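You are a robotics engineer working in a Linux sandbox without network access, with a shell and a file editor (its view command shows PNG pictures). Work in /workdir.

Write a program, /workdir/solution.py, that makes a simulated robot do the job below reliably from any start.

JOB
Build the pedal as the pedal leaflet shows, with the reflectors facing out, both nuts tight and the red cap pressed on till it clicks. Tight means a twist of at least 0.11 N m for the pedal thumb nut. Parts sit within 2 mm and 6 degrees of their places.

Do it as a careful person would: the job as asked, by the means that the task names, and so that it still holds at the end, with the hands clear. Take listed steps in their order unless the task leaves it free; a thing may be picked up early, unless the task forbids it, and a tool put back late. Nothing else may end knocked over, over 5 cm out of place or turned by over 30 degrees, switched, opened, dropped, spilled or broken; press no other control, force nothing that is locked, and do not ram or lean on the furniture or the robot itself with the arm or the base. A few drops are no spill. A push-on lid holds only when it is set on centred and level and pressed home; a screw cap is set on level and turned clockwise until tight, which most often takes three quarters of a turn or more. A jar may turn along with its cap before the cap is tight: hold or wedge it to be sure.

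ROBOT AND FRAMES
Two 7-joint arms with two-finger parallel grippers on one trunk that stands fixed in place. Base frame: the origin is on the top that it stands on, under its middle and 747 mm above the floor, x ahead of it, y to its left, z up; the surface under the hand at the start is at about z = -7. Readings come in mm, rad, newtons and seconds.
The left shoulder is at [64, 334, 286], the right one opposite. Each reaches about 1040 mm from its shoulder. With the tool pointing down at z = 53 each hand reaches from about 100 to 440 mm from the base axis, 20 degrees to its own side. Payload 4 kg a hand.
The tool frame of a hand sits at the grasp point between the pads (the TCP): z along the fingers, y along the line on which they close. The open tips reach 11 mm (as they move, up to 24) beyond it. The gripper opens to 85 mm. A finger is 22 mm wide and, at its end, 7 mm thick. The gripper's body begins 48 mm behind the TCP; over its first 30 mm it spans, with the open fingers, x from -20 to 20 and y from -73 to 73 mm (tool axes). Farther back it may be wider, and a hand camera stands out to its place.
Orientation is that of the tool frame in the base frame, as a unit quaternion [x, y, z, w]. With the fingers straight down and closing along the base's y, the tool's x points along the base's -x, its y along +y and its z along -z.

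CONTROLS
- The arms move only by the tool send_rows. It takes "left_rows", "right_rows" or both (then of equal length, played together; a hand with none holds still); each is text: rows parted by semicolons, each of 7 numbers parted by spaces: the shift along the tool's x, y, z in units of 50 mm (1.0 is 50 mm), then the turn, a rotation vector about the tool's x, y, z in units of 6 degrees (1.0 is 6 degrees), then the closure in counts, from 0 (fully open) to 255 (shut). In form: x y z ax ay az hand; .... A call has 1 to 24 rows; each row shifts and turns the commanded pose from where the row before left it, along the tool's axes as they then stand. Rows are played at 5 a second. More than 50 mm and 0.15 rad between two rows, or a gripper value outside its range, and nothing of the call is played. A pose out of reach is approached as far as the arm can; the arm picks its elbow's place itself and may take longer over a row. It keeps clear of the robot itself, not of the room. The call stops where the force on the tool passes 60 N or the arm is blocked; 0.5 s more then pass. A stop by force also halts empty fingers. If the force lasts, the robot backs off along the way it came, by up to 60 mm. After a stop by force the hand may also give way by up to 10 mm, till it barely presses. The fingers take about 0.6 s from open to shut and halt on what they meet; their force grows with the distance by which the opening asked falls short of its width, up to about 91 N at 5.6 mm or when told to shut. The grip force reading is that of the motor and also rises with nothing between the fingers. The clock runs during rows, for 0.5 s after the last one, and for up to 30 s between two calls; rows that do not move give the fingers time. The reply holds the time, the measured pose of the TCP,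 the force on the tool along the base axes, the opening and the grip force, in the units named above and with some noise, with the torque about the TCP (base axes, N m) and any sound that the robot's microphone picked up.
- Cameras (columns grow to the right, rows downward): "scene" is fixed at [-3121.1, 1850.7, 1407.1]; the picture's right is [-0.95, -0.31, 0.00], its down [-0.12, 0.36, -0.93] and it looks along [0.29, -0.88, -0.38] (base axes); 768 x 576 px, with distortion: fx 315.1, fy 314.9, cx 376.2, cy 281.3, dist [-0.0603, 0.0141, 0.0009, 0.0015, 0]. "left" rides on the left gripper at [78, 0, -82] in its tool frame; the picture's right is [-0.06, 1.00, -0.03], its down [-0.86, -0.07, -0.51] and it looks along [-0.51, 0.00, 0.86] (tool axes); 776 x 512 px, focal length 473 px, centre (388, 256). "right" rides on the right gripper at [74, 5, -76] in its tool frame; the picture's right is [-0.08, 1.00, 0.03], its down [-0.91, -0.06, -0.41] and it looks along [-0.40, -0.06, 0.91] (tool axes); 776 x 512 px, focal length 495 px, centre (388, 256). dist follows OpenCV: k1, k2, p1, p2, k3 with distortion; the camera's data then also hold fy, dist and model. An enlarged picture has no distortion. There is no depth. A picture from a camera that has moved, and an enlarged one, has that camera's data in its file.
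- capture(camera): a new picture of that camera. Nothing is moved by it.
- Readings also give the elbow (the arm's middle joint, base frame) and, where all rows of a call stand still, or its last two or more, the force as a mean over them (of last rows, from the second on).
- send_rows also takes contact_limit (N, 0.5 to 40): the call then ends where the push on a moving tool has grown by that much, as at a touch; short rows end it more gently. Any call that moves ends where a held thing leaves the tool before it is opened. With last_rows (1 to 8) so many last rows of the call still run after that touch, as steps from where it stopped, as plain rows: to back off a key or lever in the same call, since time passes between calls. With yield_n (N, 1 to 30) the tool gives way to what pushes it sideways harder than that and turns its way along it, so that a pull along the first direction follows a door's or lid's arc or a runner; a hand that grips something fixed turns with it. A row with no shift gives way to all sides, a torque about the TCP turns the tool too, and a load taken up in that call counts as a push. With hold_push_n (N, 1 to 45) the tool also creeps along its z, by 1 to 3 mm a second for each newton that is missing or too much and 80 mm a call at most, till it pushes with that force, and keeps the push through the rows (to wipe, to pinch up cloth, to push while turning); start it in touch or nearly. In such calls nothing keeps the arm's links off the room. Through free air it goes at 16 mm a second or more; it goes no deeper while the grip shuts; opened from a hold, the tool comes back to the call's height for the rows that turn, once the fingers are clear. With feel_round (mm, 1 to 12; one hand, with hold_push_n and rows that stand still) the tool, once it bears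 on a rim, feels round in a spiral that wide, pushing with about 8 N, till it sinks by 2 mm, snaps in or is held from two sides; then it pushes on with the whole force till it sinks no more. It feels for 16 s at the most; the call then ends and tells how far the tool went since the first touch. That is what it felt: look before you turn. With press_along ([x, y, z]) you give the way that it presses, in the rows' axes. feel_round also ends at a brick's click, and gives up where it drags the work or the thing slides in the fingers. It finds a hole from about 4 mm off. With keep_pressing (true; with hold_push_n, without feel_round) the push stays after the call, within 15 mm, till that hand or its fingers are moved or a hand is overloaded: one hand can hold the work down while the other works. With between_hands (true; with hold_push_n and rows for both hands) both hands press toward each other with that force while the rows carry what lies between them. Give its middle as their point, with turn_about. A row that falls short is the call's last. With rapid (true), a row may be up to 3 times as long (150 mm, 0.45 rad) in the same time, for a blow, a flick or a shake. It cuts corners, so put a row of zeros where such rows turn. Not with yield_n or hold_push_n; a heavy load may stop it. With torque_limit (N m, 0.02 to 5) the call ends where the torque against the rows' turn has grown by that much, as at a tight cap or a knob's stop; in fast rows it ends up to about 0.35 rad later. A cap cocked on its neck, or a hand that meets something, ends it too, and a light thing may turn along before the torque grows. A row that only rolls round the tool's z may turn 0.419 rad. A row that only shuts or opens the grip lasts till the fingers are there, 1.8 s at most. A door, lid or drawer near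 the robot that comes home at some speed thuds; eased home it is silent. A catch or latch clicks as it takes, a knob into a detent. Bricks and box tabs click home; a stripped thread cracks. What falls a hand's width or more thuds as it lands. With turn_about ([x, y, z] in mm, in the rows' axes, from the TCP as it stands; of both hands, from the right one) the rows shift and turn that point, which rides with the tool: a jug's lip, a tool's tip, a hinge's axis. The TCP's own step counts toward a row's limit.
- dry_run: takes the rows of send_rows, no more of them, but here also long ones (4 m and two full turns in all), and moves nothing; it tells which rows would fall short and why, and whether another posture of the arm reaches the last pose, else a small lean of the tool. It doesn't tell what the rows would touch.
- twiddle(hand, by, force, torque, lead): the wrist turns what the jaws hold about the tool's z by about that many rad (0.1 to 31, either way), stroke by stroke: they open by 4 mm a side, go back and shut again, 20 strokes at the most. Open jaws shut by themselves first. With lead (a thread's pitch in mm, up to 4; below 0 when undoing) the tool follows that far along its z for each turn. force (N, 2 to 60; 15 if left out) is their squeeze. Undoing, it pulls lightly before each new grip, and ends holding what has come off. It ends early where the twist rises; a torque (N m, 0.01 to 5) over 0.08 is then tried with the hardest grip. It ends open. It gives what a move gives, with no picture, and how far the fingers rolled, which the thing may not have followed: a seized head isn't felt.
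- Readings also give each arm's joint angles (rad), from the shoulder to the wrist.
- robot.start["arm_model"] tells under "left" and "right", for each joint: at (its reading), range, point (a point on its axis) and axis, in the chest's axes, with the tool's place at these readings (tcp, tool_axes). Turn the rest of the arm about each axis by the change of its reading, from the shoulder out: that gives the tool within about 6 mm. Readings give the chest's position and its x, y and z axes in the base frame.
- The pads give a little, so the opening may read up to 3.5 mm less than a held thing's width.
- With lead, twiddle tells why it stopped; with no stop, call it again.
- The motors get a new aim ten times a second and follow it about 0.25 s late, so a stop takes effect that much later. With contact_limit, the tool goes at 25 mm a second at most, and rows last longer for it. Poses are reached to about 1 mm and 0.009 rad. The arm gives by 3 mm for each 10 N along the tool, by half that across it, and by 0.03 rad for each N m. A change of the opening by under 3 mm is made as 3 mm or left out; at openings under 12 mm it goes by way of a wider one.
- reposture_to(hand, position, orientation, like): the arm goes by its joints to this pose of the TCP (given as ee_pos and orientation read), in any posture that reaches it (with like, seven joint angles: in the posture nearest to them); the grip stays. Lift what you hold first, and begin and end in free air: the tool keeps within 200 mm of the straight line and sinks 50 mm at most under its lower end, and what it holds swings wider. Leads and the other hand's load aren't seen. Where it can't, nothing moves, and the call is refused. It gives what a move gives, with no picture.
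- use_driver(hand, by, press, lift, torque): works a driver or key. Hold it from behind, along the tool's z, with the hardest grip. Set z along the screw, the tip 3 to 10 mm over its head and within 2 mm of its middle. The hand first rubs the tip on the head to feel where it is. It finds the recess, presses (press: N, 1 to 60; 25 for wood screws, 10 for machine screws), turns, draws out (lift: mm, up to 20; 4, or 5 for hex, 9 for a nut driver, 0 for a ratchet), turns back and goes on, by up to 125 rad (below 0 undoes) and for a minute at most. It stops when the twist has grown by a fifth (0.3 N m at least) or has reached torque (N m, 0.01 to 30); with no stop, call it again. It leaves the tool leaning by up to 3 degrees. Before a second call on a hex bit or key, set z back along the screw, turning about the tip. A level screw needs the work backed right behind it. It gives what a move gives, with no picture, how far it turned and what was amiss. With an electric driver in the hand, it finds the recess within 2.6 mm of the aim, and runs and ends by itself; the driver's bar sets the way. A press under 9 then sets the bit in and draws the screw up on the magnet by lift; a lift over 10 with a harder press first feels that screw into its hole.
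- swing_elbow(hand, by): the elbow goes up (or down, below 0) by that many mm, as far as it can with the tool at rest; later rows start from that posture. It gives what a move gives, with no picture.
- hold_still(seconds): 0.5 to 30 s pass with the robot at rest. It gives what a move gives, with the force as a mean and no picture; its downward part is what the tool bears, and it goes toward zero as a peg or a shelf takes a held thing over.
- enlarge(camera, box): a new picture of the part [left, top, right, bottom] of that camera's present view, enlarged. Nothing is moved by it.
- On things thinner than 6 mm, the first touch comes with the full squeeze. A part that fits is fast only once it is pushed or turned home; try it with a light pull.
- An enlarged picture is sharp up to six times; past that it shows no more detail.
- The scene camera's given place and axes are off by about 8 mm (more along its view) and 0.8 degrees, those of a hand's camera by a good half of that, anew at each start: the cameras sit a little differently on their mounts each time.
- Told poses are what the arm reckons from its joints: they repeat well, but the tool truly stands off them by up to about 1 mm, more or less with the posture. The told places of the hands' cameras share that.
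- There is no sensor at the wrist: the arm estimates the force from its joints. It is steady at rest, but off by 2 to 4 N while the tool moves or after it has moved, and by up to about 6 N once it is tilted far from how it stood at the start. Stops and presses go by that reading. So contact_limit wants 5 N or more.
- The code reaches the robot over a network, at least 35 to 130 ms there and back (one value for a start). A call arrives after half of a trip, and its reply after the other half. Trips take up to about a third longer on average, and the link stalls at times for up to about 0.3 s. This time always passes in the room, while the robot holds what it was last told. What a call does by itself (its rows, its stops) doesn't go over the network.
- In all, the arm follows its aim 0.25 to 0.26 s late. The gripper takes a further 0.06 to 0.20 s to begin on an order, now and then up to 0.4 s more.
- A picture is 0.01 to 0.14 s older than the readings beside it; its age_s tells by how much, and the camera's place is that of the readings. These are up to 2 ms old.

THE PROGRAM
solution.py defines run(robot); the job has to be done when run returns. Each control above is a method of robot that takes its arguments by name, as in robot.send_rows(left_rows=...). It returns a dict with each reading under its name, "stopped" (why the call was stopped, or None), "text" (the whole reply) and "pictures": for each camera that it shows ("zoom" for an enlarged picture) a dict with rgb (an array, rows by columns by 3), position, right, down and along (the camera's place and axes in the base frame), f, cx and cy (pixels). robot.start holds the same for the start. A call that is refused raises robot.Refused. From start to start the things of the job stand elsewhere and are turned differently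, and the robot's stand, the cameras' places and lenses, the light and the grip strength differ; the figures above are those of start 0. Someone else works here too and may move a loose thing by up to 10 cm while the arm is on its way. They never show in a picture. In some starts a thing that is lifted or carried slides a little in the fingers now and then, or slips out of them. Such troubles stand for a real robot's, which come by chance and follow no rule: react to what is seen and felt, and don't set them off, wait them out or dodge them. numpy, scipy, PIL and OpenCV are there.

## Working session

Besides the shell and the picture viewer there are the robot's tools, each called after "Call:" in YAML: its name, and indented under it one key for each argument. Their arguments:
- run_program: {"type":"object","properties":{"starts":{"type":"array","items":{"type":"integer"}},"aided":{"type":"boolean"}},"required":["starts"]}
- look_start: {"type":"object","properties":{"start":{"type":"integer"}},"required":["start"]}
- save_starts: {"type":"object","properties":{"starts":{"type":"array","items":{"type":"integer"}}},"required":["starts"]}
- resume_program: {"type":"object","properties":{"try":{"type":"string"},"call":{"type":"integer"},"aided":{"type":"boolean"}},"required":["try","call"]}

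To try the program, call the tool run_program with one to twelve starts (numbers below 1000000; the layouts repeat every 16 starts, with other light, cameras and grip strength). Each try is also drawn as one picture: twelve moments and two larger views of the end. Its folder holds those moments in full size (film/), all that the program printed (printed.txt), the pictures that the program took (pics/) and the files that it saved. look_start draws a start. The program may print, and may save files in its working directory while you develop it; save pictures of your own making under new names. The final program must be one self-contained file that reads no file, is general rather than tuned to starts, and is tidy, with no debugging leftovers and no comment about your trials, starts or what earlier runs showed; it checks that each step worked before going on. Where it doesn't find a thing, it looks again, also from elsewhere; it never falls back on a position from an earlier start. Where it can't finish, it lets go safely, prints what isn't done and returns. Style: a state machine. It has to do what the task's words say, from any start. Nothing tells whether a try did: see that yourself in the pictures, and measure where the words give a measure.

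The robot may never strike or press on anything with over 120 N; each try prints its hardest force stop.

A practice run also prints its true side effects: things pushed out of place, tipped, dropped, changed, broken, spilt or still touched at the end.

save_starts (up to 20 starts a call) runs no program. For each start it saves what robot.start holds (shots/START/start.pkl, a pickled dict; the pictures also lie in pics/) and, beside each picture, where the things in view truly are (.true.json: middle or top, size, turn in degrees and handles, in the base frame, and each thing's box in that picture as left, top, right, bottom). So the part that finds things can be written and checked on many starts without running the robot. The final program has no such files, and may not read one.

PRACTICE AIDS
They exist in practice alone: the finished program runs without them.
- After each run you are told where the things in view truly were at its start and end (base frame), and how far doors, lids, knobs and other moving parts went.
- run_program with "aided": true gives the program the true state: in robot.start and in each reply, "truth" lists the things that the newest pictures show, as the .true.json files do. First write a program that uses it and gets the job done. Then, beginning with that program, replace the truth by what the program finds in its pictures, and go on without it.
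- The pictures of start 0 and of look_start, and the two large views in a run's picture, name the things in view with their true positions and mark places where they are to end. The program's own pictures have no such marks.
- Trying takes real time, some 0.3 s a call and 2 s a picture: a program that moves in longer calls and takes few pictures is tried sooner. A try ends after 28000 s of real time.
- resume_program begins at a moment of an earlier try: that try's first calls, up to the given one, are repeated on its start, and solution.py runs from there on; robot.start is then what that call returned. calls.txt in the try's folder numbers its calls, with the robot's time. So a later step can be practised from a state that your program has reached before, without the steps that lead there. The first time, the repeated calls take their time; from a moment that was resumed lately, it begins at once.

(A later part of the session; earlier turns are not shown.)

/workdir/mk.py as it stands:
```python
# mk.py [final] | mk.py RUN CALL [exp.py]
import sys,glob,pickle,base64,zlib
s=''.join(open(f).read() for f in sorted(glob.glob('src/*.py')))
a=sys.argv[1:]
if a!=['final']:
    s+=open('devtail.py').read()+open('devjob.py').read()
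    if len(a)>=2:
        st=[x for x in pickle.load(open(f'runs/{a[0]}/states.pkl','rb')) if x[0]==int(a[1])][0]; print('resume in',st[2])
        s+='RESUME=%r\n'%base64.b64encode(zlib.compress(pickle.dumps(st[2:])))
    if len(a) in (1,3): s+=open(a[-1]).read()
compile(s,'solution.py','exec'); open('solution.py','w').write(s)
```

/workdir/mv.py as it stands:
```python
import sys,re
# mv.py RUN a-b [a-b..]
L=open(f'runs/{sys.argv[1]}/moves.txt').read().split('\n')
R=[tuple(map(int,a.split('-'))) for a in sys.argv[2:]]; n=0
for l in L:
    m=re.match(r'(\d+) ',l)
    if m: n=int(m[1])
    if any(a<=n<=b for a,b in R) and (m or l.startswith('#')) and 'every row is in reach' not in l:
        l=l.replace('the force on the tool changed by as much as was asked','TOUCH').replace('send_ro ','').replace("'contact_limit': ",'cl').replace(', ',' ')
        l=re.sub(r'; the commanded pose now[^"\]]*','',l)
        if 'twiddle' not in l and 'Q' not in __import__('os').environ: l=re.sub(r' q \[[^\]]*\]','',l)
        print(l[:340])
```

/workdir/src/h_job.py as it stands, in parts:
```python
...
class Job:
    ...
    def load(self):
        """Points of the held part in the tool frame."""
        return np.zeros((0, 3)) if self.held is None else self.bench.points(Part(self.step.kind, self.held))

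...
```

```bash
cd /workdir && python3 mk.py && cat src/d_hand.py src/g_plan.py
```

```text
# --------------------------------------------------------------------------- the arms

WRIST_BACK, UPPER_ARM, FOREARM = 309.5, 420.8, 314.4
GIVE = 0.4  # mm for each N


def tool_rotation(heading, pitch=0.0):
    """Fingers down with the camera toward the heading; pitch swings the fingers toward the camera."""
    return spin(heading * Z) @ np.diag([1.0, -1.0, -1.0]) @ spin(pitch * Y)


def heading_of(pose):
    return bearing_of(np.cross(Z, pose[:3, 1]))


def counts_of(gap):
    return int(np.clip(round(255 * (1 - gap / 85.0)), 0, 255))


class Trouble(Exception):
    """A step did not go as planned."""


class Hand:
    """One arm with its gripper and camera. aim is the commanded pose, pose the measured one."""

    def __init__(self, robot, name):
        self.robot, self.name = robot, name
        self.side = 1 if name == "left" else -1
        start = robot.start
        foot, shoulder = np.array(start["arm_model"][name]["point"][:2]) + start["chest position"]
        self.shoulder = np.array([foot[0], foot[1], shoulder[2]])
        self.clicked = False
        self.read(start)
        self.aim, self.readings = self.pose, 1
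        self.counts = counts_of(self.gap)
        self.told_mount = inv(self.pose) @ camera_pose(start["pictures"][name])
        self.focal = float(start["pictures"][name]["f"])
        self.correction, self.white = np.eye(4), np.full(3, 130.0)
        self.parking = frame([140, self.side * 640, 330], tool_rotation(self.side * 75))
        self.barred = []

    # ---- readings

    def read(self, reply):
        self.reply = reply
        rotation = Rotation.from_quat(reply[self.name + "_orientation"]).as_matrix()
        self.pose = frame(reply[self.name + "_ee_pos"], rotation)
        self.force = np.array(reply[self.name + "_wrist_force"], float)
        self.gap = float(reply[self.name + "_finger_gap"])
        self.squeeze = float(reply[self.name + "_gripper_force"])
        self.joints = np.array(reply[self.name + "_joint angles"], float)
        self.clicked |= any(sound in str(reply.get("heard")) for sound in ("snap", "click"))
        return reply

    @property
    def mount(self):
        return self.told_mount @ self.correction

    def capture(self):
        return View(self.robot.capture(camera=self.name)["pictures"][self.name], self, self.gap)

    def zoom(self, points):
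        """An enlarged picture that holds these points of the base frame."""
        seen = carry(inv(self.pose @ self.mount), points)
        size = np.array([776.0, 512.0])
        pixels = np.clip(size / 2 + self.focal * seen[:, :2] / np.maximum(seen[:, 2:], 1), 0, size)
        span = size * np.clip(np.max((np.ptp(pixels, axis=0) + 24) / size), 1 / 5, 1)
        corner = np.clip((pixels.min(0) + pixels.max(0) - span) / 2, 0, size - span)
        box = [int(v) for v in (*corner, *(corner + span))]
        return View(self.robot.enlarge(camera=self.name, box=box)["pictures"]["zoom"], self, self.gap)

    # ---- kinematics

    def wrist(self, pose):
        """Where the wrist is from the shoulder."""
        return pose[:3, 3] - WRIST_BACK * pose[:3, 2] - self.shoulder

    def posture(self, pose):
        """The joint angles for a tool pose, with the elbow up."""
        reach = self.wrist(pose)
        length, outward = np.linalg.norm(reach), unit(reach * [1, 1, 0])
        hinge = np.array([-outward[1], outward[0], 0])
        bend = np.arccos(np.clip((length ** 2 - UPPER_ARM ** 2 - FOREARM ** 2) / (2 * UPPER_ARM * FOREARM), -1, 1))
        lean = np.arccos(reach[2] / length) - np.arctan2(FOREARM * np.sin(bend), UPPER_ARM + FOREARM * np.cos(bend))
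        forearm = np.sin(lean + bend) * outward + np.cos(lean + bend) * Z
        inward = np.cos(lean + bend) * outward - np.sin(lean + bend) * Z
        fingers = pose[:3, 2]
        return np.array([-self.side * np.arctan2(outward[1], outward[0]), lean, 0.0, bend,
                         self.side * np.arctan2(fingers @ hinge, fingers @ inward),
                         np.arccos(np.clip(fingers @ forearm, -1, 1)),
                         -self.side * np.arctan2(forearm @ pose[:3, 1], forearm @ pose[:3, 0])])

    def strain(self, pose):
        """A cost that grows toward the ends of the arm's range, and is infinite beyond them."""
        length, angles = np.linalg.norm(self.wrist(pose)), np.degrees(self.posture(pose))
        swivel, _, _, _, twist, bend, roll = np.abs(angles)
        if not 252 < length < 718 or swivel > 150 or twist > 120 or not 8 < bend < 112 or roll > 162:
            return np.inf
        refusals = sum(np.linalg.norm((pose - old)[:2, 3]) < 40 and np.linalg.norm((pose - old)[:3, :3]) < 0.6
                       for old in self.barred)
        return (8 * ramp(length, 280, 252) + 10 * ramp(length, 640, 718) + 150 * ramp(angles[0], 88, 118)
                + 8 * ramp(twist, 60, 120) + 8 * ramp(bend, 30, 8) + 8 * ramp(bend, 95, 112)
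                + 10 * ramp(roll, 110, 162) + roll / 60 + 200 * refusals)

    def wound_heading(self, pose, roll=0.0):
        """The tool's heading, counted so that the wrist's last joint is nearest to that angle."""
        middle = bearing_of(self.wrist(pose)) - self.side * np.degrees(roll)
        return middle + wrap(heading_of(pose) - middle)

    def route(self, goals, step):
        """Poses from the aim through the goals, one for each row. The wrist never winds through its stop."""
        poses, start, heading = [], self.aim, self.wound_heading(self.aim, self.joints[6])
        for goal in goals:
            sweep = wrap(heading_of(goal) - heading)
            if abs(sweep) > 10:
                sweep = self.wound_heading(goal) - heading
            lean = tool_rotation(heading).T @ start[:3, :3]
            swing = unspin(lean.T @ tool_rotation(heading + sweep).T @ goal[:3, :3])
            shift = goal[:3, 3] - start[:3, 3]
            count = np.ceil(max(np.linalg.norm(shift) / step, (np.linalg.norm(swing) + abs(sweep)) / 8, 1e-6))
            poses += [frame(start[:3, 3] + t * shift, tool_rotation(heading + t * sweep) @ lean @ spin(t * swing))
                      for t in np.arange(1, count + 1) / count]
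            start, heading = goal, heading + sweep
        return poses

    # ---- motion

    def rows(self, poses):
        rows, last = [], self.aim
        for pose in poses:
            change = inv(last) @ pose
            numbers = [*(change[:3, 3] / 50), *(unspin(change[:3, :3]) / 6)]
            rows.append(" ".join(f"{v:.6f}" for v in numbers) + f" {self.counts}")
            last = pose
        return {self.name + "_rows": "; ".join(rows)}

    def play(self, poses, **options):
        """Play one row for each pose. Returns why the robot stopped, or None."""
        for first in range(0, len(poses), 24):
            batch = poses[first:first + 24]
            reply = self.read(self.robot.send_rows(**self.rows(batch), **options))
            self.aim = batch[-1]
            if reply["stopped"] or "hold_push_n" in options:
                self.forget_aim()
            if reply["stopped"]:
                return reply["stopped"]
        return None

    def forget_aim(self):
        self.aim, self.readings = self.pose, 0

    def miss(self, goal):
        """How far the tool stands from a pose, in mm, with 1 mm for each degree."""
        change = inv(goal) @ self.pose
        return np.linalg.norm(change[:3, 3]) + np.linalg.norm(unspin(change[:3, :3]))

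    def go(self, *goals, step=40.0, **options):
        """Move through free air. Each arrival also sharpens the estimate of the commanded pose."""
        stopped = self.play(self.route(goals, step) + [goals[-1]], **options)
        if stopped and "left the tool" in stopped and len(goals) == 1:
            stopped = self.play(self.route(goals, step) + [goals[-1]], **options)
        if stopped:
            raise Trouble(f"the {self.name} arm was stopped on its way: {stopped}")
        for _ in range(3):
            self.readings = min(self.readings + 1, 4) if self.miss(goals[-1]) < 3 else 1
            change = inv(self.aim) @ self.pose
            self.aim = self.aim @ frame(change[:3, 3] / self.readings, spin(unspin(change[:3, :3]) / self.readings))
            if self.miss(goals[-1]) < 3:
                return
            if self.miss(goals[-1]) > 25:
                break
            self.play(self.route(goals[-1:], 10.0) + [goals[-1]])
        raise Trouble(f"the {self.name} arm fell short of its aim")

    def can_follow(self, goals):
        poses = self.route(goals, 200.0)
        keep = np.unique(np.linspace(0, len(poses) - 1, 24).round().astype(int))
        return "every row is in reach" in self.robot.dry_run(**self.rows([poses[i] for i in keep]))["text"]

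    def approach(self, goal, step, limit):
        """Move till the goal or a touch. Returns whether something was touched."""
        before = self.force
        stopped = self.play(self.route([goal], step), contact_limit=limit)
        return bool(stopped) or np.linalg.norm(self.force - before) > limit

    def push_down(self, force, seconds, **options):
        """Press straight down where the tool stands, then ease off by as much as the arm has given."""
        down = [float(v) for v in -self.aim[2, :3]]
        if not self.play([self.aim] * round(5 * seconds), hold_push_n=force, press_along=down, **options):
            self.aim = raised(self.pose, -GIVE * force)
            self.play([self.pose] * 2)

    def open_to(self, gap):
        if self.counts != counts_of(gap):
            self.counts = counts_of(gap)
            self.play([self.aim])

    def grips(self, width):
        return self.squeeze > 8 and width - 3.3 < self.gap < width + 2.5

    def twiddle(self, **options):
        reply = self.read(self.robot.twiddle(hand=self.name, **options))
        self.counts = counts_of(self.gap)
        self.forget_aim()
        return reply

    def is_twisted(self):
        return abs(self.joints[0]) > 2.75 or abs(self.joints[2]) > 2.75 or abs(self.joints[4]) > 2.2

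    def reposture(self, pose):
        """Go by the joints to the plain elbow-up posture at a pose."""
        self.read(self.robot.reposture_to(
            hand=self.name, position=pose[:3, 3].tolist(), like=self.posture(pose).tolist(),
            orientation=Rotation.from_matrix(pose[:3, :3]).as_quat().tolist()))
        self.forget_aim()


# --------------------------------------------------------------------------- planning


class Terrain:
    """Height maps of what stands on the bench, 1 mm to the cell, with the things widened by several margins."""

    CORNER, SIZE = np.array([-340.0, -980.0]), (1200, 1960)

    def __init__(self, bench, parts):
        board, scale = bench.sized(bench.board), bench.scale
        prisms = [carry(board, layers_of(outline, [height])) for outline, height, _ in [(BOARD_OUTLINE, 0, None), *FIXTURES]]
        prisms += [np.array(layers_of(circle(50, *column), [900])) for column in bench.columns]
        prisms += [carry(bench.sized(part.pose), corners) for part in parts for corners in part.kind.shape.corners]
        places = level_grid(self.CORNER + 2, self.CORNER + self.SIZE, 5.0, 0.0)
        leaflets = np.minimum(1.5 * bench.distance_off_table(places), 280) * (places[..., 0] > 360)
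        ground = cv2.resize(np.float32(bench.table_z + leaflets), self.SIZE)
        self.maps = {margin: ground.copy() for margin in (1, 4, 7, 18)}
        for prism in sorted(prisms, key=lambda corners: corners[:, 2].max()):
            outline = cv2.convexHull(np.int32(np.rint(8 * (prism[:, :2] - self.CORNER))))
            for margin, heights in self.maps.items():
                cv2.fillConvexPoly(heights, outline, prism[:, 2].max(), shift=3)
                cv2.polylines(heights, [outline], True, prism[:, 2].max(), 2 * margin - 1, shift=3)
        self.travel_z = bench.jig[2, 3] + scale * ROD_TOP + 18

    def over(self, points, margin):
        cells = np.clip(np.rint(points[:, :2] - self.CORNER).astype(int), 0, np.array(self.SIZE) - 1)
        return np.min(points[:, 2] - self.maps[margin][cells[:, 1], cells[:, 0]])

    def headroom(self, pose, *gaps, roomy=False):
        """How far the hand could sink from a pose before it touches, or before it comes near if roomy."""
        gaps = tuple(int(round(gap)) for gap in gaps)
        fingers, body = carry(pose, finger_points(gaps)), carry(pose, body_points(max(gaps)))
        if roomy:
            return min(self.over(fingers, 4), self.over(body, 18) - 12)
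        return min(self.over(fingers, 1), self.over(body, 7) - 2)

    def aloft(self, pose, load=()):
        """The pose raised, if need be, so that the hand and the points that it holds clear the jig."""
        points = np.r_[finger_points((20,)), body_points(40), np.reshape(load, (-1, 3))]
        return raised(pose, max(0, self.travel_z - carry(pose, points)[:, 2].min()))

    def way(self, hand, start, goal, load=()):
        """Poses to pass from start to goal, both aloft: straight, or else upright over the middle of the bench."""
        passed = hand.route([start, goal], 40.0)[len(hand.route([start], 40.0)):-1]
        if all(np.isfinite(hand.strain(pose)) and self.headroom(pose, 60, roomy=True) > 0 for pose in passed):
            return [goal]
        stops = [frame([np.clip(x, 240, 330), y, z], tool_rotation(heading_of(pose)))
                 for pose in (start, goal) for x, y, z in [pose[:3, 3]]]
        return [self.aloft(stop, load) for stop in stops] + [goal]


class Grasp:
    """A way for one hand to take a part. The goal is the tool's pose at the seat, or where the part is put down."""

    def __init__(self, hand, pose, width, opening, purchase, cost):
        self.hand, self.pose, self.width, self.opening = hand, pose, width, opening
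        self.purchase, self.cost = purchase, cost
        self.to_seat, self.goal = True, None


def pinches(part, scale):
    """Where a part can be pinched: the point, the closing direction, the width, points of contact, a cost."""
    kind, rotation = part.kind, part.pose[:3, :3]
    up = rotation.T @ Z
    if kind.period:
        directions = [(Y, 0), (-Y, 0), (X, 5), (-X, 5)]
    elif abs(up[2]) > 0.97:
        directions = [(spin(angle * Z) @ X, 0) for angle in range(0, 360, 15)]
    else:
        directions = [(spin(roll * Z) @ unit(np.cross(up, Z)), abs(wrap(roll, 180)))
                      for roll in (0, 180, 20, -20, 160, 200)]
    if not (kind.reversible or part.upright):
        directions += [(rotation.T @ spin(angle * Z) @ X, 45) for angle in range(0, 360, 15)]
    for direction, cost in directions + [(Z, 20), (-Z, 20)]:
        extent = kind.shape.points @ direction
        width, by_ends = scale * np.ptp(extent), abs(direction[2]) > 0.5
        if abs(direction @ up) > 0.6 or width > 70:
            continue
        heights = [kind.hold, kind.size[2] - kind.hold] if kind.tall else [kind.hold]
        spread = box_points((-4, -4, -4), (4, 4, 4), 2.0) * (1 - np.abs(direction) if by_ends or kind.period else Z)
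        for height in [kind.middle[2]] if by_ends else heights:
            point = height * Z + direction * ((extent.min() + extent.max()) / 2 - height * direction[2])
            if (point - kind.middle) @ up > -12:
                contact = carry(part.pose, scale * np.clip(point + spread, kind.low, kind.high))
                yield carry(part.pose, scale * point), rotation @ direction, width, contact, cost


def grasps_of(part, scale, hands, terrain):
    """All the grasps of a part that the arms reach and that touch nothing else."""
    for point, closing, width, contact, cost in pinches(part, scale):
        fingers = unit(closing * closing[2] - Z)
        upright = np.c_[np.cross(closing, fingers), closing, fingers]
        for pitch in (0, 10, -10, 20, -20, 30, -30, -38, 45, 52, 60):
            rotation = upright @ spin(pitch * Y)
            centred = frame(point + (part.kind.bite - tip_reach(width)) * rotation[:, 2], rotation)
            able = [hand for hand in hands if np.isfinite(hand.strain(centred))]
            options = []
            for aside, spare in itertools.product((0, 4, -4), (12, 6)) if able else ():
                pose, opening = centred @ frame(aside * X), max(width + spare, 13)
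                pose = raised(pose, max(0, 0.2 - terrain.headroom(pose, width, opening)))
                x, _, z = carry(inv(pose), contact).T
                purchase = np.minimum(11 - np.abs(x), tip_reach(width) - z).max()
                if purchase > 1.8:
                    cramped = terrain.headroom(pose, opening, roomy=True) < -1
                    extra = 0.5 * abs(aside) + 12 - spare + 8 * cramped + 10 * ramp(purchase, 5, 2)
                    options.append((extra, pose, opening, purchase))
                    if extra == 0:
                        break
            if options:
                extra, pose, opening, purchase = min(options, key=lambda option: option[0])
                extra += cost + 0.25 * abs(pitch)
                for hand in able:
                    yield Grasp(hand, pose, width, opening, purchase, extra + hand.strain(pose))


def tool_for(held, middle, up, heading, place):
    """The tool pose that brings a held part's middle to a place, with a direction of the tool frame upward."""
    rotation = tool_rotation(heading) @ swing_onto(up, -Z)
    return frame(place - rotation @ carry(held, middle), rotation)


def standing_end(kind, held):
    """The direction, in the tool frame, that points up when the held part stands as it is fitted."""
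    return -held[:3, 2] if kind.reversible and held[2, 2] > 0 else held[:3, 2]


def seating(grasp, kind, held, seat, scale, terrain):
    """The cost and the tool pose with which a held part would be home in its seat; None if there is none."""
    up, middle = standing_end(kind, held), scale * kind.middle
    lean = angle_between(up, -Z)
    if lean > 33 or abs(up[1]) > 0.2 or kind.period and abs(held[1, 1]) < 0.9:
        return None
    options = []
    for heading in bearing_of(seat[:3, 0]) + np.array([0, 180]):
        pose = tool_for(held, middle, up, heading, carry(seat, middle))
        twist = wrap(bearing_of((pose @ held)[:3, 0]) - bearing_of(seat[:3, 0]), kind.period) if kind.period else 0
        pose = tool_for(held, middle, up, heading - twist, carry(seat, middle))
        short = max(0, -terrain.headroom(pose, grasp.width, grasp.width + 8))
        cost = 0.4 * lean + max(grasp.hand.strain(raised(pose, rise)) for rise in (short, 100))
        if abs(twist) < 30 and short < 40 and np.isfinite(cost):
            options.append((cost, pose))
    return min(options, key=lambda option: option[0], default=None)


def free_spots(bench, others):
    """Clear places on the board, within reach of both hands, where a part can be put down; the best first."""
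    board = bench.sized(bench.board)
    spots = carry(board, level_grid([-300.0, -50.0], [301, 71], 20, 0).reshape(-1, 3))
    things = np.concatenate([bench.points(part)[::5] for part in others]
                            + [carry(board, layers_of(outline, [0])) for outline, _, _ in FIXTURES])
    room = np.linalg.norm(spots[:, None, :2] - things[:, :2], axis=2).min(1)
    merit = np.minimum(room, 70) - 0.15 * np.linalg.norm(spots[:, :2] - [290, 0], axis=1)
    for _ in range(3):
        best = spots[merit.argmax()]
        merit[np.linalg.norm(spots - best, axis=1) < 90] = -np.inf
        yield best


def setting_down(grasp, kind, held, scale, terrain, spots):
    """The cost and the tool pose with which to put a held part down: upright, else along the board; or None."""
    points, middle = carry(held @ grow(scale), kind.shape.points), scale * kind.middle
    if kind.period:
        sides = [held[:3, 0], held[:3, 1]] if kind is BLOCK else [held[:3, 0]] if kind is REFLECTOR else []
    else:
        sides = [unit(np.cross(held[:3, 2], X if abs(held[1, 2]) > 0.7 else Y))]
    as_found = grasp.pose[2, :3]
    ways = [(standing_end(kind, held), 0), (as_found, 110)] + [(sign * side, 100) for side in sides for sign in (1, -1)]
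    options = []
    for (up, penalty), (rank, spot) in itertools.product(ways, enumerate(spots)):
        lean = angle_between(up, -Z)
        for heading in range(0, 360, 30) if lean < 65 and abs(up[1]) < 0.4 else ():
            pose = tool_for(held, middle, up, heading, spot)
            pose = raised(pose, spot[2] - carry(pose, points)[:, 2].min())
            cost = (penalty * (1 + 0.3 * abs((pose @ held)[0, 2])) + 4 * rank + 0.25 * lean
                    + grasp.hand.strain(pose) + grasp.hand.strain(raised(pose, 140)))
            if np.isfinite(cost):
                drop = max(0, -terrain.headroom(pose, grasp.width, grasp.width + 10))
                if drop < 4:
                    cramped = terrain.headroom(pose, grasp.width + 10, roomy=True) < -drop - 1
                    options.append((cost + 3 * drop + 8 * cramped, raised(pose, drop)))
    return min(options, key=lambda option: option[0], default=None)


def plan_grasp(part, seat, bench, hands, failed):
    """The best grasp from which a part can go to its seat, or else to a place where it is easier to take."""
    others = bench.pedal() + [other for other in bench.loose if other is not part]
    terrain = Terrain(bench, others)
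    grasps = list(grasps_of(part, bench.scale, hands, terrain))
    for grasp in grasps:
        grasp.cost += sum(40 * ramp(np.linalg.norm(unspin(old.pose[:3, :3].T @ grasp.pose[:3, :3])), 45, 0)
                          for old in failed if old.hand is grasp.hand)
    grasps.sort(key=lambda grasp: grasp.cost)
    spots, best, least = list(free_spots(bench, others)), None, np.inf
    for to_seat, detour in ((True, 0), (False, 35)):
        for grasp in itertools.takewhile(lambda grasp: grasp.cost + detour < least, grasps):
            held = inv(grasp.pose) @ part.pose
            onward = (seating(grasp, part.kind, held, seat, bench.scale, terrain) if to_seat
                      else setting_down(grasp, part.kind, held, bench.scale, terrain, spots))
            if onward and grasp.cost + detour + onward[0] < least:
                best, least = grasp, grasp.cost + detour + onward[0]
                best.to_seat, best.goal = to_seat, onward[1]
    if best is None:
        raise Trouble(f"there is no room to take the {part.kind.name}")
    return best
```

Call:
run_program:
  starts: [0,4,12]
  aided: true

```text
start 0: the program ran to its end; ended at 807 s after 382 calls; force stops 0; side effects: none; picture: runs/025_start0/film.png
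truly, at the start (base frame, mm): pedal barrel middle [321.0, -398.0, 37.0], turned -140.0 degrees; rubber tread block middle [228.0, 134.0, 37.0], turned -39.0 degrees; pedal end plate middle [345.0, -324.0, 18.0], turned -96.0 degrees; pedal thumb nut middle [390.0, -350.0, 12.0], turned 82.0 degrees; pedal leaflet middle [570.0, -291.0, 117.0], turned -88.0 degrees; cassette leaflet middle [552.0, 156.0, 117.0], turned -85.0 degrees; pedal board middle [260.0, -101.0, 7.0], turned -85.0 degrees; pedal spindle in its jig middle [206.0, -106.0, 64.0], turned -85.0 degrees
truly, at the end (base frame, mm): pedal bearing middle [206.0, -106.0, 105.0], turned -110.0 degrees; rubber tread block middle [208.0, -136.0, 77.0], turned -85.0 degrees; pedal reflector middle [209.0, -145.0, 76.0], turned 93.0 degrees; rubber tread block middle [203.0, -76.0, 77.0], turned 97.0 degrees; pedal reflector middle [202.0, -67.0, 76.0], turned 96.0 degrees; pedal thumb nut middle [159.0, -301.0, 2.0], turned 62.0 degrees; dust cap middle [169.0, -206.0, 12.0], turned 16.0 degrees
The lower bearing is home.
The barrel is home.
The upper bearing is home.
The first tread block is home.
The second tread block is home.
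The first reflector is home.
The second reflector is home.
The end plate is home.
The first thumb nut is home.
pick: it found no way there; nothing moved
inspect: it found no way there; nothing moved
inspect: it found no way there; nothing moved
inspect: it found no way there; nothing moved
inspect: it found no way there; nothing moved
inspect: it found no way there; nothing moved
inspect: it found no way there; nothing moved
inspect: it found no way there; nothing moved
inspect: it found no way there; nothing moved
inspect: it found no way there; nothing moved
inspect: it found no way there; nothing moved
inspect: it found no way there; nothing moved
inspect: it found no way there; nothing moved
inspect: it found no way there; nothing moved
inspect: it found no way there; nothing moved
Not done: second thumb nut, red cap

start 4: the program ran to its end; ended at 1448 s after 517 calls; force stops 0; side effects: none; picture: runs/025_start4/film.png
truly, at the start (base frame, mm): pedal reflector middle [303.0, 101.0, 35.0], turned 85.0 degrees; pedal end plate middle [313.0, -293.0, 18.0], turned 87.0 degrees; pedal thumb nut middle [263.0, -237.0, 11.0], turned 95.0 degrees; pedal board middle [263.0, -69.0, 7.0], turned -93.0 degrees; pedal spindle in its jig middle [209.0, -66.0, 63.0], turned -93.0 degrees; cassette leaflet middle [586.0, 147.0, 123.0], turned -93.0 degrees; pedal leaflet middle [538.0, -325.0, 123.0], turned -88.0 degrees
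truly, at the end (base frame, mm): pedal barrel middle [210.0, -66.0, 75.0], turned 51.0 degrees; rubber tread block middle [211.0, -36.0, 75.0], turned 88.0 degrees; pedal reflector middle [211.0, -27.0, 74.0], turned -92.0 degrees; rubber tread block middle [208.0, -95.0, 75.0], turned -93.0 degrees; pedal end plate middle [210.0, -66.0, 108.0], turned 87.0 degrees; pedal thumb nut middle [211.0, -39.0, 116.0], turned 105.0 degrees; pedal thumb nut middle [208.0, -93.0, 116.0], turned -55.0 degrees; dust cap middle [209.0, -66.0, 117.0], turned 57.0 degrees
survey: it found no way there; nothing moved
The lower bearing is home.
The barrel is home.
The upper bearing is home.
The first tread block is home.
The second tread block is home.
The first reflector is home.
check: the second reflector stands 2.3 mm high
The second reflector is home.
The end plate is home.
The first thumb nut is home.
pick: it found no way there; nothing moved
set_down: the thumb nut has left the fingers
check: the second thumb nut is not on the jig
The second thumb nut is home.
The red cap is home.
The pedal is built.

start 12: the program ran to its end; ended at 1160 s after 404 calls; force stops 0; side effects: none; picture: runs/025_start12/film.png
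truly, at the start (base frame, mm): rubber tread block middle [99.0, 25.0, 28.0], turned 100.0 degrees; pedal end plate middle [295.0, -283.0, 22.0], turned -89.0 degrees; pedal thumb nut middle [307.0, -351.0, 16.0], turned -138.0 degrees; cassette leaflet middle [565.0, 156.0, 125.0], turned -92.0 degrees; pedal leaflet middle [501.0, -310.0, 125.0], turned -90.0 degrees; pedal board middle [241.0, -61.0, 11.0], turned -92.0 degrees; pedal spindle in its jig middle [188.0, -58.0, 66.0], turned -92.0 degrees; bicycle bell middle [774.0, -89.0, 46.0], turned 30.0 degrees
truly, at the end (base frame, mm): pedal bearing middle [188.0, -59.0, 107.0], turned -128.0 degrees; pedal bearing middle [188.0, -59.0, 52.0], turned 9.0 degrees; pedal barrel middle [188.0, -60.0, 79.0], turned -60.0 degrees; rubber tread block middle [189.0, -30.0, 79.0], turned 88.0 degrees; pedal reflector middle [187.0, -97.0, 78.0], turned -92.0 degrees; rubber tread block middle [187.0, -88.0, 79.0], turned -92.0 degrees; pedal reflector middle [190.0, -22.0, 78.0], turned -92.0 degrees; pedal end plate middle [189.0, -59.0, 112.0], turned -93.0 degrees; pedal thumb nut middle [190.0, -32.0, 120.0], turned 154.0 degrees; pedal thumb nut middle [187.0, -86.0, 120.0], turned 157.0 degrees; dust cap middle [189.0, -59.0, 121.0], turned 45.0 degrees
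The lower bearing is home.
pick: it found no way there; nothing moved
The barrel is home.
The upper bearing is home.
The first tread block is home.
The second tread block is home.
The first reflector is home.
The second reflector is home.
The end plate is home.
The first thumb nut is home.
The second thumb nut is home.
The red cap is home.
The pedal is built.
```

```bash
cd /workdir && python3 lg.py 025_start0 025_start4 025_start12 | grep -v "inspect: it found" | cut -c1-260
```

```text
== 025_start0
lower bearing t0: SURVE@0
       barrel m0.25 [ 320.09 -398.13 4.46] yaw-0.0 tilt[-0. -0.]
   PICK@57 CARRY@70 INSER@73 CHECK@78
barrel t150: INSPE@81
       study #25 1.2s barrel m0.62 [ 320.61 -397.17 5.45] yaw0.0 tilt[ 0. -0.] | err[-0.4 0.8 0.1] yaw-140 tilt0
   PICK@91 CARRY@99 INSER@102 PRESS@155 CHECK@163
upper bearing t286: PICK@166 CARRY@177 INSER@180 PRESS@185 CHECK@193
first tread block t334: PICK@196 CARRY@208 INSER@211 CHECK@216
second tread block t382: PICK@220 CARRY@231 INSER@234 CHECK@239
first reflector t425: PICK@242
       confirm #42 0.0s reflector m0.67 [272.07 164.94 4.8 ] yaw102.7 tilt[0. 0.] | err[-1.9 -0.1 -0.5] yaw103 tilt0 moved[-1.4 -0. -0.1]
   CARRY@255 INSER@258 CHECK@263
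second reflector t470: PICK@267 CARRY@276 INSER@279 CHECK@284
end plate t501: PICK@287 CARRY@295
       find_in_hand #52 0.0s end plate m0.66 d[ 0.46 -0.34 2.93] r[ 0.13 -0.25 -0.03] | err[-0.7 -1.3 -1.3] yaw-84 tilt0 sz-0.001
   INSER@298 CHECK@303
first thumb nut t528: PICK@306 CARRY@314 INSER@317 TIGHT@321 CHECK@332
second thumb nut t744: INSPE@335
       study #59 0.7s thumb nut m0.77 [ 159.06 -295.83 -2.74] yaw4.7 tilt[ 3.7 -44.4] | err[ 0.5 -0.2 -0.4] yaw62 tilt51
   PICK@346
       plan left [ 158.87 -301.93 24.79] head-0 pitch-10 w20.1 open26 cost72 STAGE
       >> pick: it found no way there; nothing moved
   RECOV@347 INSPE@348
   RECOV@350 INSPE@350
   RECOV@351 INSPE@351
   RECOV@352 INSPE@352
   RECOV@353 INSPE@353
   RECOV@354 INSPE@354
   RECOV@355 INSPE@355
   RECOV@356 INSPE@356
   RECOV@357 INSPE@357
   RECOV@358 INSPE@358
   RECOV@359 INSPE@359
   RECOV@360 INSPE@360
   RECOV@361 INSPE@361
   RECOV@362 INSPE@362
   WITHD@363 PARK@363
       >> Not done: second thumb nut, red cap
  
== 025_start4
lower bearing t0: SURVE@0
       >> survey: it found no way there; nothing moved
   RECOV@50 SURVE@50 PICK@105 CARRY@118 INSER@121 CHECK@126
barrel t214: PICK@129 CARRY@141 INSER@144 PRESS@154 CHECK@162
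upper bearing t279: PICK@165 CARRY@176 INSER@179 PRESS@184 CHECK@192
first tread block t326: PICK@195 CARRY@207 INSER@210 CHECK@215
second tread block t370: PICK@218 CARRY@231 INSER@234 CHECK@239
first reflector t422: PICK@242 CARRY@253
       find_in_hand #60 0.0s reflector m0.73 d[-0.47 0.18 1.84] r[ 0.22 -0.04 0. ] | err[-0.4 -0.1 -1.1] yaw87 tilt0 sz-0.014
   INSER@256 CHECK@261
second reflector t462: PICK@264 CARRY@272
       find_in_hand #64 0.0s reflector m0.69 d[-0.14 -0.17 2.09] r[1.11 0.08 0.28] | err[-0.9 -0.9 -1.2] yaw-93 tilt1 sz0.000
   INSER@275 CHECK@280
       find_on_jig #65 0.4s second reflector m0.66 [ 1.19 -0.09 2.29] yaw-0.0 tilt[-1.2 0.3] | err[-0.6 0.5 3. ] yaw-92 tilt0
       >> check: the second reflector stands 2.3 mm high
   PRESS@283 CHECK@290
end plate t507: PICK@293 CARRY@305 INSER@308 CHECK@313
first thumb nut t543: PICK@316 CARRY@324 INSER@327 TIGHT@331 CHECK@346
second thumb nut t884: INSPE@349
       study #76 0.6s thumb nut m0.78 [ 147.35 -171.85 2.39] yaw-122.5 tilt[-48.3 30.8] | err[-0.4 -0.2 1.4] yaw-122 tilt90
   PICK@356
       plan left [ 139.19 -174.48 24.8 ] head-32 pitch-19 w17.9 open30 cost40 STAGE
       >> pick: it found no way there; nothing moved
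   RECOV@358 INSPE@359
       study #78 0.5s thumb nut m0.74 [ 147.62 -171.92 2.5 ] yaw-121.9 tilt[-48.6 30.3] | err[-0.2 -0.3 1.5] yaw-122 tilt90
   PICK@366
       plan left [ 138.55 -167.59 27.02] head-180 pitch-10 w20.1 open32 cost54 STAGE
   SET_D@375
       find_in_hand #81 0.0s thumb nut m0.00 d[0.05 0.43 0.07] r[-0.02 -0.08 0. ] | err[-65.9 -75.4 32.1] yaw-56 tilt0 sz-0.003
       >> set_down: the thumb nut has left the fingers
   RECOV@376 CHECK@377
       find_on_jig #82 0.2s second thumb nut m0.00 [-0.05 0.03 0.2 ] yaw-0.0 tilt[-0. -0.] | err[ 2.5 53.3 0.7] yaw-56 tilt0
       find_on_jig #83 0.2s second thumb nut m0.00 [ 0.14 0.05 -0.37] yaw-0.0 tilt[0.2 0.1] | err[ 2.7 53.9 0.1] yaw-56 tilt0
       >> check: the second thumb nut is not on the jig
   SEARC@385 INSPE@415
       study #97 0.6s thumb nut m0.76 [ 142.22 -172.14 -2.04] yaw-38.7 tilt[-27.8 -34.8] | err[-0.1 -0.3 0.2] yaw-49 tilt55
   PICK@425
       plan left [ 133.64 -174.94 25.67] head-116 pitch0 w17.9 open30 cost35 STAGE
   SET_D@434
       find_in_hand #100 0.0s thumb nut m0.74 d[ 0.53 -1.15 0.54] r[-0.19 -1.08 -0.01] | err[ 0.2 -0.9 1.7] yaw-52 tilt52 sz-0.006
   INSPE@442
       study #102 0.4s thumb nut m0.82 [328.75 -71.64 5.46] yaw-0.0 tilt[ 0. -0.] | err[-0.3 0.4 1.3] yaw-108 tilt0
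   PICK@449 CARRY@457 INSER@460 TIGHT@465 CHECK@480
red cap t1389: PICK@483 CARRY@495 INSER@498 PRESS@502 CHECK@509
 t1440: WITHD@512 PARK@512
       >> The pedal is built.
  
== 025_start12
lower bearing t0: SURVE@0 PICK@56 CARRY@69 INSER@72 CHECK@77
barrel t147: PICK@80
       >> pick: it found no way there; nothing moved
   RECOV@82 INSPE@83
       study #25 0.6s barrel m0.74 [ 170.07 -421.47 -2.62] yaw0.0 tilt[ 0. -0.] | err[ 0.1 -0.5 0.2] yaw165 tilt0
   PICK@93
       plan right [ 173.42 -424.81 62.46] head-45 pitch-20 w24.0 open36 cost10 seat
   CARRY@102 INSER@105 PRESS@142 CHECK@150
upper bearing t265: PICK@153 CARRY@164 INSER@167 PRESS@172 CHECK@179
first tread block t310: PICK@182
       plan right [102.36 24.64 62.61] head12 pitch-10 w25.3 open37 cost8 STAGE
   SET_D@195 PICK@203 CARRY@211 INSER@214 CHECK@219
second tread block t385: PICK@222 CARRY@230 INSER@233 CHECK@238
first reflector t416: PICK@241 CARRY@249 INSER@252 CHECK@257
second reflector t446: PICK@260 CARRY@268 INSER@271 CHECK@276
end plate t473: PICK@279 CARRY@291 INSER@294 CHECK@299
first thumb nut t515: PICK@302 CARRY@313 INSER@316 TIGHT@321 CHECK@332
second thumb nut t748: PICK@335 CARRY@348 INSER@351 TIGHT@355 CHECK@370
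red cap t1111: PICK@374 CARRY@382 INSER@385 PRESS@389 CHECK@396
 t1147: WITHD@399 PARK@399
       >> The pedal is built.
  
```

```bash
cd /workdir && Q=1 python3 mv.py 025_start0 343-352 | cut -c1-330; echo; Q=1 python3 mv.py 025_start4 46-52 354-360 | cut -c1-330; echo; Q=1 python3 mv.py 025_start12 78-85 | cut -c1-330
```

```text
344 t765 l 24 0  [239.0 -222.4 165.1] F [0.6 -2.1 1.5] g 85.2 0.1 q [-1.67 -0.8  -2.62  1.19 -0.39  1.25  1.56] 
345 t769 l 17 0  [97.6 -196.9 164.7] F [-0.6 -1.6 1.4] g 85.2 0.1 q [-1.52 -0.65 -2.86  1.42 -0.19  1.1   2.88] 
346 enlarge pic 59
# PICK
347 t772 l 3 177  [97.3 -196.5 235.4] F [0.1 -1.7 -0.2] g 25.5 0.1 q [-1.48 -0.59 -2.78  1.29 -0.2   1.29  2.89] 
# RECOVER
348 t773 l 1 148  [97.4 -196.5 235.1] F [0.2 -1.6 0.0] g 35.5 0.0 q [-1.48 -0.59 -2.78  1.29 -0.2   1.29  2.89] 
# CHOOSE
# INSPECT
349 t774 l 1 0  [97.4 -196.5 235.2] F [0.3 -1.5 -0.1] g 85.2 0.1 q [-1.48 -0.59 -2.78  1.29 -0.2   1.29  2.89] 
350 t775 l 2 0  [97.4 -196.5 235.2] F [0.2 -1.6 -0.1] g 85.2 0.0 q [-1.48 -0.59 -2.78  1.29 -0.2   1.29  2.89] 
# RECOVER
# CHOOSE
# INSPECT
351 t776 l 2 0  [97.4 -196.5 235.2] F [0.2 -1.8 -0.1] g 85.2 0.0 q [-1.48 -0.59 -2.78  1.29 -0.2   1.29  2.89] 
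# RECOVER
# CHOOSE
# INSPECT
352 t778 l 2 0  [97.3 -196.5 235.2] F [0.2 -1.8 0.0] g 85.2 0.1 q [-1.48 -0.59 -2.78  1.29 -0.2   1.29  2.89] 
# RECOVER
# CHOOSE
# INSPECT

46 t66 l 18 0  [208.1 -67.0 183.2] F [-0.1 1.2 -1.5] g 85.0 0.0 q [-1.43 -0.51 -2.33  1.76 -0.42  1.05  1.34] 
47 enlarge pic 17
49 t73 l 24 0  [240.0 555.6 313.3] F [-0.3 1.2 -1.5] g 85.0 0.1 q [-2.13  0.56 -1.86  1.84  0.54  1.5  -0.73] 
50 t75 l 7 0  [140.4 640.6 330.5] F [-1.9 -0.5 -1.0] g 85.0 0.1 q [-2.44  0.58 -1.79  1.73  0.57  1.55 -0.7 ] 
# RECOVER
# SURVEY
51 t76 l 2 0  [140.6 639.8 330.3] F [0.0 0.6 -0.8] g 85.0 0.0 q [-2.43  0.58 -1.77  1.72  0.57  1.57 -0.71] 
52 t81 repostu l 1   [140.3 639.9 329.7] F [0.5 0.8 -2.1] g 85.0 0.2 q [-1.49  0.04 -0.17  1.75  0.    1.36  0.01] 
355 t892 l 18 0  [141.3 -168.5 162.8] F [0.4 -0.5 -0.9] g 85.0 0.0 q [-1.25 -0.76 -2.2   1.5  -0.65  1.21 -0.84] 
356 enlarge pic 76
# PICK
357 dry_run left hand would fall short: row 10 (row 10: the arm would meet the other arm; short by 30.0 mm and 0.0 rad; no clear posture reaches the last pose from here; it does with the tool turned by [-0.244 -0.07 0.0] rad about the base axes)
358 t895 l 3 165  [141.0 -168.7 232.9] F [-0.5 0.3 -1.7] g 29.6 0.1 q [-1.24 -0.69 -2.16  1.38 -0.57  1.37 -0.91] 
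# RECOVER
359 t896 l 1 136  [141.0 -168.8 233.1] F [-0.6 0.6 -1.7] g 39.8 0.1 q [-1.24 -0.69 -2.16  1.38 -0.57  1.37 -0.91] 
# CHOOSE
# INSPECT
360 t898 l 1 0  [141.0 -168.8 233.1] F [-0.7 0.6 -1.7] g 84.6 0.1 q [-1.24 -0.69 -2.16  1.38 -0.57  1.37 -0.91] 

79 t147 l 7 75  [189.7 -59.4 166.1] F [0.7 0.0 1.2] g 60.1 0.0 q [-1.52 -0.46 -2.54  1.83 -0.32  0.95  1.34] 
80 enlarge pic 23
# CHOOSE
# PICK
81 dry_run left hand would fall short: row 7 8 (row 7: joint 4 at its end (1 is at the shoulder); short by 61.0 mm and 0.122 rad; another posture of the arm reaches the last pose)
82 t149 l 3 147  [189.7 -59.3 236.5] F [-0.6 0.5 -0.1] g 36.0 0.1 q [-1.47 -0.37 -2.48  1.71 -0.25  1.15  1.28] 
# RECOVER
83 t150 l 1 117  [189.8 -59.3 236.3] F [-0.5 0.8 -0.2] g 46.0 0.1 q [-1.47 -0.37 -2.48  1.71 -0.25  1.15  1.28] 
# CHOOSE
# INSPECT
85 t156 l 24 117  [240.0 505.8 312.5] F [0.5 0.3 0.5] g 46.0 0.0 q [-2.2   0.52 -2.    1.93  0.47  1.46 -0.54] 
```

```bash
cd /workdir && grep -c repostu runs/0[12]*/moves.txt; grep -n "reposture" runs/025_start4/calls.txt | cut -c1-400 | head; grep -n "reposture" runs/025_start12/calls.txt | cut -c1-400 | head;  grep -n "reposture" runs/025_start0/calls.txt | cut -c1-400 | head
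```

```text
runs/010_start3/moves.txt:0
runs/011_start3/moves.txt:0
runs/012_start3/moves.txt:0
runs/013_start3/moves.txt:0
runs/014_start3/moves.txt:0
runs/015_start3/moves.txt:1
runs/016_start3/moves.txt:0
runs/017_start3/moves.txt:0
runs/018_start1/moves.txt:7
runs/018_start4/moves.txt:8
runs/019_start0/moves.txt:7
runs/019_start1/moves.txt:7
runs/020_start0/moves.txt:0
runs/021_start1/moves.txt:0
runs/022_start1/moves.txt:0
runs/023_start1/moves.txt:0
runs/024_start1/moves.txt:0
runs/025_start0/moves.txt:6
runs/025_start12/moves.txt:7
runs/025_start4/moves.txt:9
4:4 13.8 s reposture_to
52:52 81.3 s reposture_to
98:98 144.7 s reposture_to
108:108 179.9 s reposture_to
133:133 227.7 s reposture_to
222:222 386.6 s reposture_to
402:402 965.4 s reposture_to
487:487 1403.7 s reposture_to
515:515 1447.5 s reposture_to
3:3 11.8 s reposture_to
23:23 40.6 s reposture_to
60:60 112.7 s reposture_to
87:87 163.3 s reposture_to
186:186 323.7 s reposture_to
282:282 485.5 s reposture_to
403:403 1160.3 s reposture_to
3:3 12.0 s reposture_to
23:23 40.4 s reposture_to
50:50 80.9 s reposture_to
60:60 115.3 s reposture_to
223:223 391.7 s reposture_to
365:365 804.7 s reposture_to
```

```bash
cd /workdir && python3 - <<'E'
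import pickle,glob,re,numpy as np
s=pickle.load(open(sorted(glob.glob('shots/*/start.pkl'))[0],'rb'))
print(s['arm_model']['left']['range'], s['arm_model']['right']['range'])
for f in sorted(glob.glob('runs/0[12]*/moves.txt')):
    for l in open(f):
        if ('fall short' in l or 'fell short' in l or 'blocked' in l or 'short by' in l): print(f[5:16], l[:330].rstrip())
E
cat mv.py
```

```text
[[-3.05433, 3.05433], [-2.19911, 2.19911], [-3.05433, 3.05433], [0.03491, 2.53073], [-3.05433, 3.05433], [-2.04204, 2.04204], [-3.05433, 3.05433]] [[-3.05433, 3.05433], [-2.19911, 2.19911], [-3.05433, 3.05433], [0.03491, 2.53073], [-3.05433, 3.05433], [-2.04204, 2.04204], [-3.05433, 3.05433]]
013_start3/ 11 t24 send_ro l 18 0  [252.8, 199.9, 133.3] F [-0.5, -0.6, -2.0] g 84.8 0.1 q [-0.63  0.21 -0.81  2.53 -0.5   0.45 -1.29] ['left hand out of reach, approached as far as the arm can: row 17 (row 17: joint 4 at its end (1 is at the shoulder); short by 17.0 mm and 0.07 rad)']
013_start3/ 12 t25 send_ro l 3 0  [253.8, 200.0, 131.7] F [0.0, -0.7, -0.1] g 84.8 0.0 q [-0.84  0.31 -1.1   2.53 -0.24  0.38 -1.58] ['left hand out of reach, approached as far as the arm can: row 1 (row 1: joint 4 at its end (1 is at the shoulder); short by 6.0 mm and 0.017 rad)']
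013_start3/ 13 t26 send_ro l 3 0  [254.0, 200.0, 131.5] F [-0.7, -0.8, -0.1] g 84.8 0.0 q [-0.87  0.34 -1.16  2.53 -0.14  0.38 -1.69] ['left hand out of reach, approached as far as the arm can: row 1 (row 1: joint 4 at its end (1 is at the shoulder); short by 7.0 mm and 0.035 rad)']
013_start3/ 14 t26 send_ro l 3 0  [253.9, 200.1, 130.5] F [0.9, -0.2, -1.2] g 84.8 0.0 q [-0.89  0.38 -1.2   2.53 -0.04  0.37 -1.79] ['left hand out of reach, approached as far as the arm can: row 1 (row 1: joint 4 at its end (1 is at the shoulder); short by 7.0 mm and 0.035 rad)']
018_start4/ 162 dry_run left hand would fall short: row 5, 6 (row 5: the arm would meet the robot's body; short by 6.0 mm and 0.0 rad; no clear posture reaches the last pose from here; it does with the tool turned by [-0.244, 0.07, 0.0] rad about the base axes)
018_start4/ 443 dry_run right hand would fall short: row 17, 18, 19, 20, 21, 22, 23, 24 (row 17: joint 1 at its end (1 is at the shoulder); short by 6.0 mm and 0.105 rad; another posture of the arm reaches the last pose)
018_start4/ 444 dry_run right hand would fall short: row 17, 18, 19, 20, 21, 22, 23, 24 (row 17: joint 1 at its end (1 is at the shoulder); short by 7.0 mm and 0.105 rad; another posture of the arm reaches the last pose)
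018_start4/ 445 dry_run right hand would fall short: row 17, 18, 19, 20, 21, 22, 23, 24 (row 17: joint 1 at its end (1 is at the shoulder); short by 7.0 mm and 0.105 rad; another posture of the arm reaches the last pose)
018_start4/ 447 dry_run right hand would fall short: row 12, 13, 14, 15, 16, 17, 18, 19 (row 12: joint 1 at its end (1 is at the shoulder); short by 34.0 mm and 0.087 rad; another posture of the arm reaches the last pose)
018_start4/ 449 dry_run right hand would fall short: row 12, 13, 14, 15, 16, 17, 18, 19 (row 12: joint 1 at its end (1 is at the shoulder); short by 34.0 mm and 0.087 rad; another posture of the arm reaches the last pose)
018_start4/ 451 dry_run right hand would fall short: row 12, 13, 14, 15, 16, 17, 18, 19 (row 12: joint 1 at its end (1 is at the shoulder); short by 34.0 mm and 0.087 rad; another posture of the arm reaches the last pose)
018_start4/ 453 dry_run right hand would fall short: row 12, 13, 14, 15, 16, 17, 18, 19 (row 12: joint 1 at its end (1 is at the shoulder); short by 34.0 mm and 0.087 rad; another posture of the arm reaches the last pose)
018_start4/ 455 dry_run right hand would fall short: row 12, 13, 14, 15, 16, 17, 18, 19 (row 12: joint 1 at its end (1 is at the shoulder); short by 32.0 mm and 0.087 rad; another posture of the arm reaches the last pose)
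018_start4/ 457 dry_run right hand would fall short: row 12, 13, 14, 15, 16, 17, 18, 19 (row 12: joint 1 at its end (1 is at the shoulder); short by 32.0 mm and 0.087 rad; another posture of the arm reaches the last pose)
018_start4/ 459 dry_run right hand would fall short: row 12, 13, 14, 15, 16, 17, 18, 19 (row 12: joint 1 at its end (1 is at the shoulder); short by 32.0 mm and 0.087 rad; another posture of the arm reaches the last pose)
018_start4/ 461 dry_run right hand would fall short: row 12, 13, 14, 15, 16, 17, 18, 19 (row 12: joint 1 at its end (1 is at the shoulder); short by 32.0 mm and 0.087 rad; another posture of the arm reaches the last pose)
018_start4/ 463 dry_run right hand would fall short: row 12, 13, 14, 15, 16, 17, 18, 19 (row 12: joint 1 at its end (1 is at the shoulder); short by 32.0 mm and 0.087 rad; another posture of the arm reaches the last pose)
018_start4/ 465 dry_run right hand would fall short: row 12, 13, 14, 15, 16, 17, 18, 19 (row 12: joint 1 at its end (1 is at the shoulder); short by 32.0 mm and 0.087 rad; another posture of the arm reaches the last pose)
018_start4/ 467 dry_run right hand would fall short: row 12, 13, 14, 15, 16, 17, 18, 19 (row 12: joint 1 at its end (1 is at the shoulder); short by 32.0 mm and 0.087 rad; another posture of the arm reaches the last pose)
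018_start4/ 469 dry_run right hand would fall short: row 12, 13, 14, 15, 16, 17, 18, 19 (row 12: joint 1 at its end (1 is at the shoulder); short by 32.0 mm and 0.087 rad; another posture of the arm reaches the last pose)
018_start4/ 471 dry_run right hand would fall short: row 12, 13, 14, 15, 16, 17, 18, 19 (row 12: joint 1 at its end (1 is at the shoulder); short by 31.0 mm and 0.087 rad; another posture of the arm reaches the last pose)
018_start4/ 473 dry_run right hand would fall short: row 12, 13, 14, 15, 16, 17, 18, 19 (row 12: joint 1 at its end (1 is at the shoulder); short by 31.0 mm and 0.087 rad; another posture of the arm reaches the last pose)
018_start4/ 475 dry_run right hand would fall short: row 12, 13, 14, 15, 16, 17, 18, 19 (row 12: joint 1 at its end (1 is at the shoulder); short by 32.0 mm and 0.087 rad; another posture of the arm reaches the last pose)
019_start0/ 397 dry_run left hand would fall short: row 14 (row 14: the arm would meet the other arm; short by 4.0 mm and 0.0 rad; another posture of the arm reaches the last pose)
019_start0/ 400 dry_run left hand would fall short: row 3 (row 3: the arm would meet the other arm; short by 7.0 mm and 0.0 rad; another posture of the arm reaches the last pose)
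025_start12 81 dry_run left hand would fall short: row 7, 8 (row 7: joint 4 at its end (1 is at the shoulder); short by 61.0 mm and 0.122 rad; another posture of the arm reaches the last pose)
025_start4/ 357 dry_run left hand would fall short: row 10 (row 10: the arm would meet the other arm; short by 30.0 mm and 0.0 rad; no clear posture reaches the last pose from here; it does with the tool turned by [-0.244, -0.07, 0.0] rad about the base axes)
import sys,re
# mv.py RUN a-b [a-b..]
L=open(f'runs/{sys.argv[1]}/moves.txt').read().split('\n')
R=[tuple(map(int,a.split('-'))) for a in sys.argv[2:]]; n=0
for l in L:
    m=re.match(r'(\d+) ',l)
    if m: n=int(m[1])
    if any(a<=n<=b for a,b in R) and (m or l.startswith('#')) and 'every row is in reach' not in l:
        l=l.replace('the force on the tool changed by as much as was asked','TOUCH').replace('send_ro ','').replace("'contact_limit': ",'cl').replace(', ',' ')
        l=re.sub(r'; the commanded pose now[^"\]]*','',l)
        if 'twiddle' not in l and 'Q' not in __import__('os').environ: l=re.sub(r' q \[[^\]]*\]','',l)
        print(l[:340])
```

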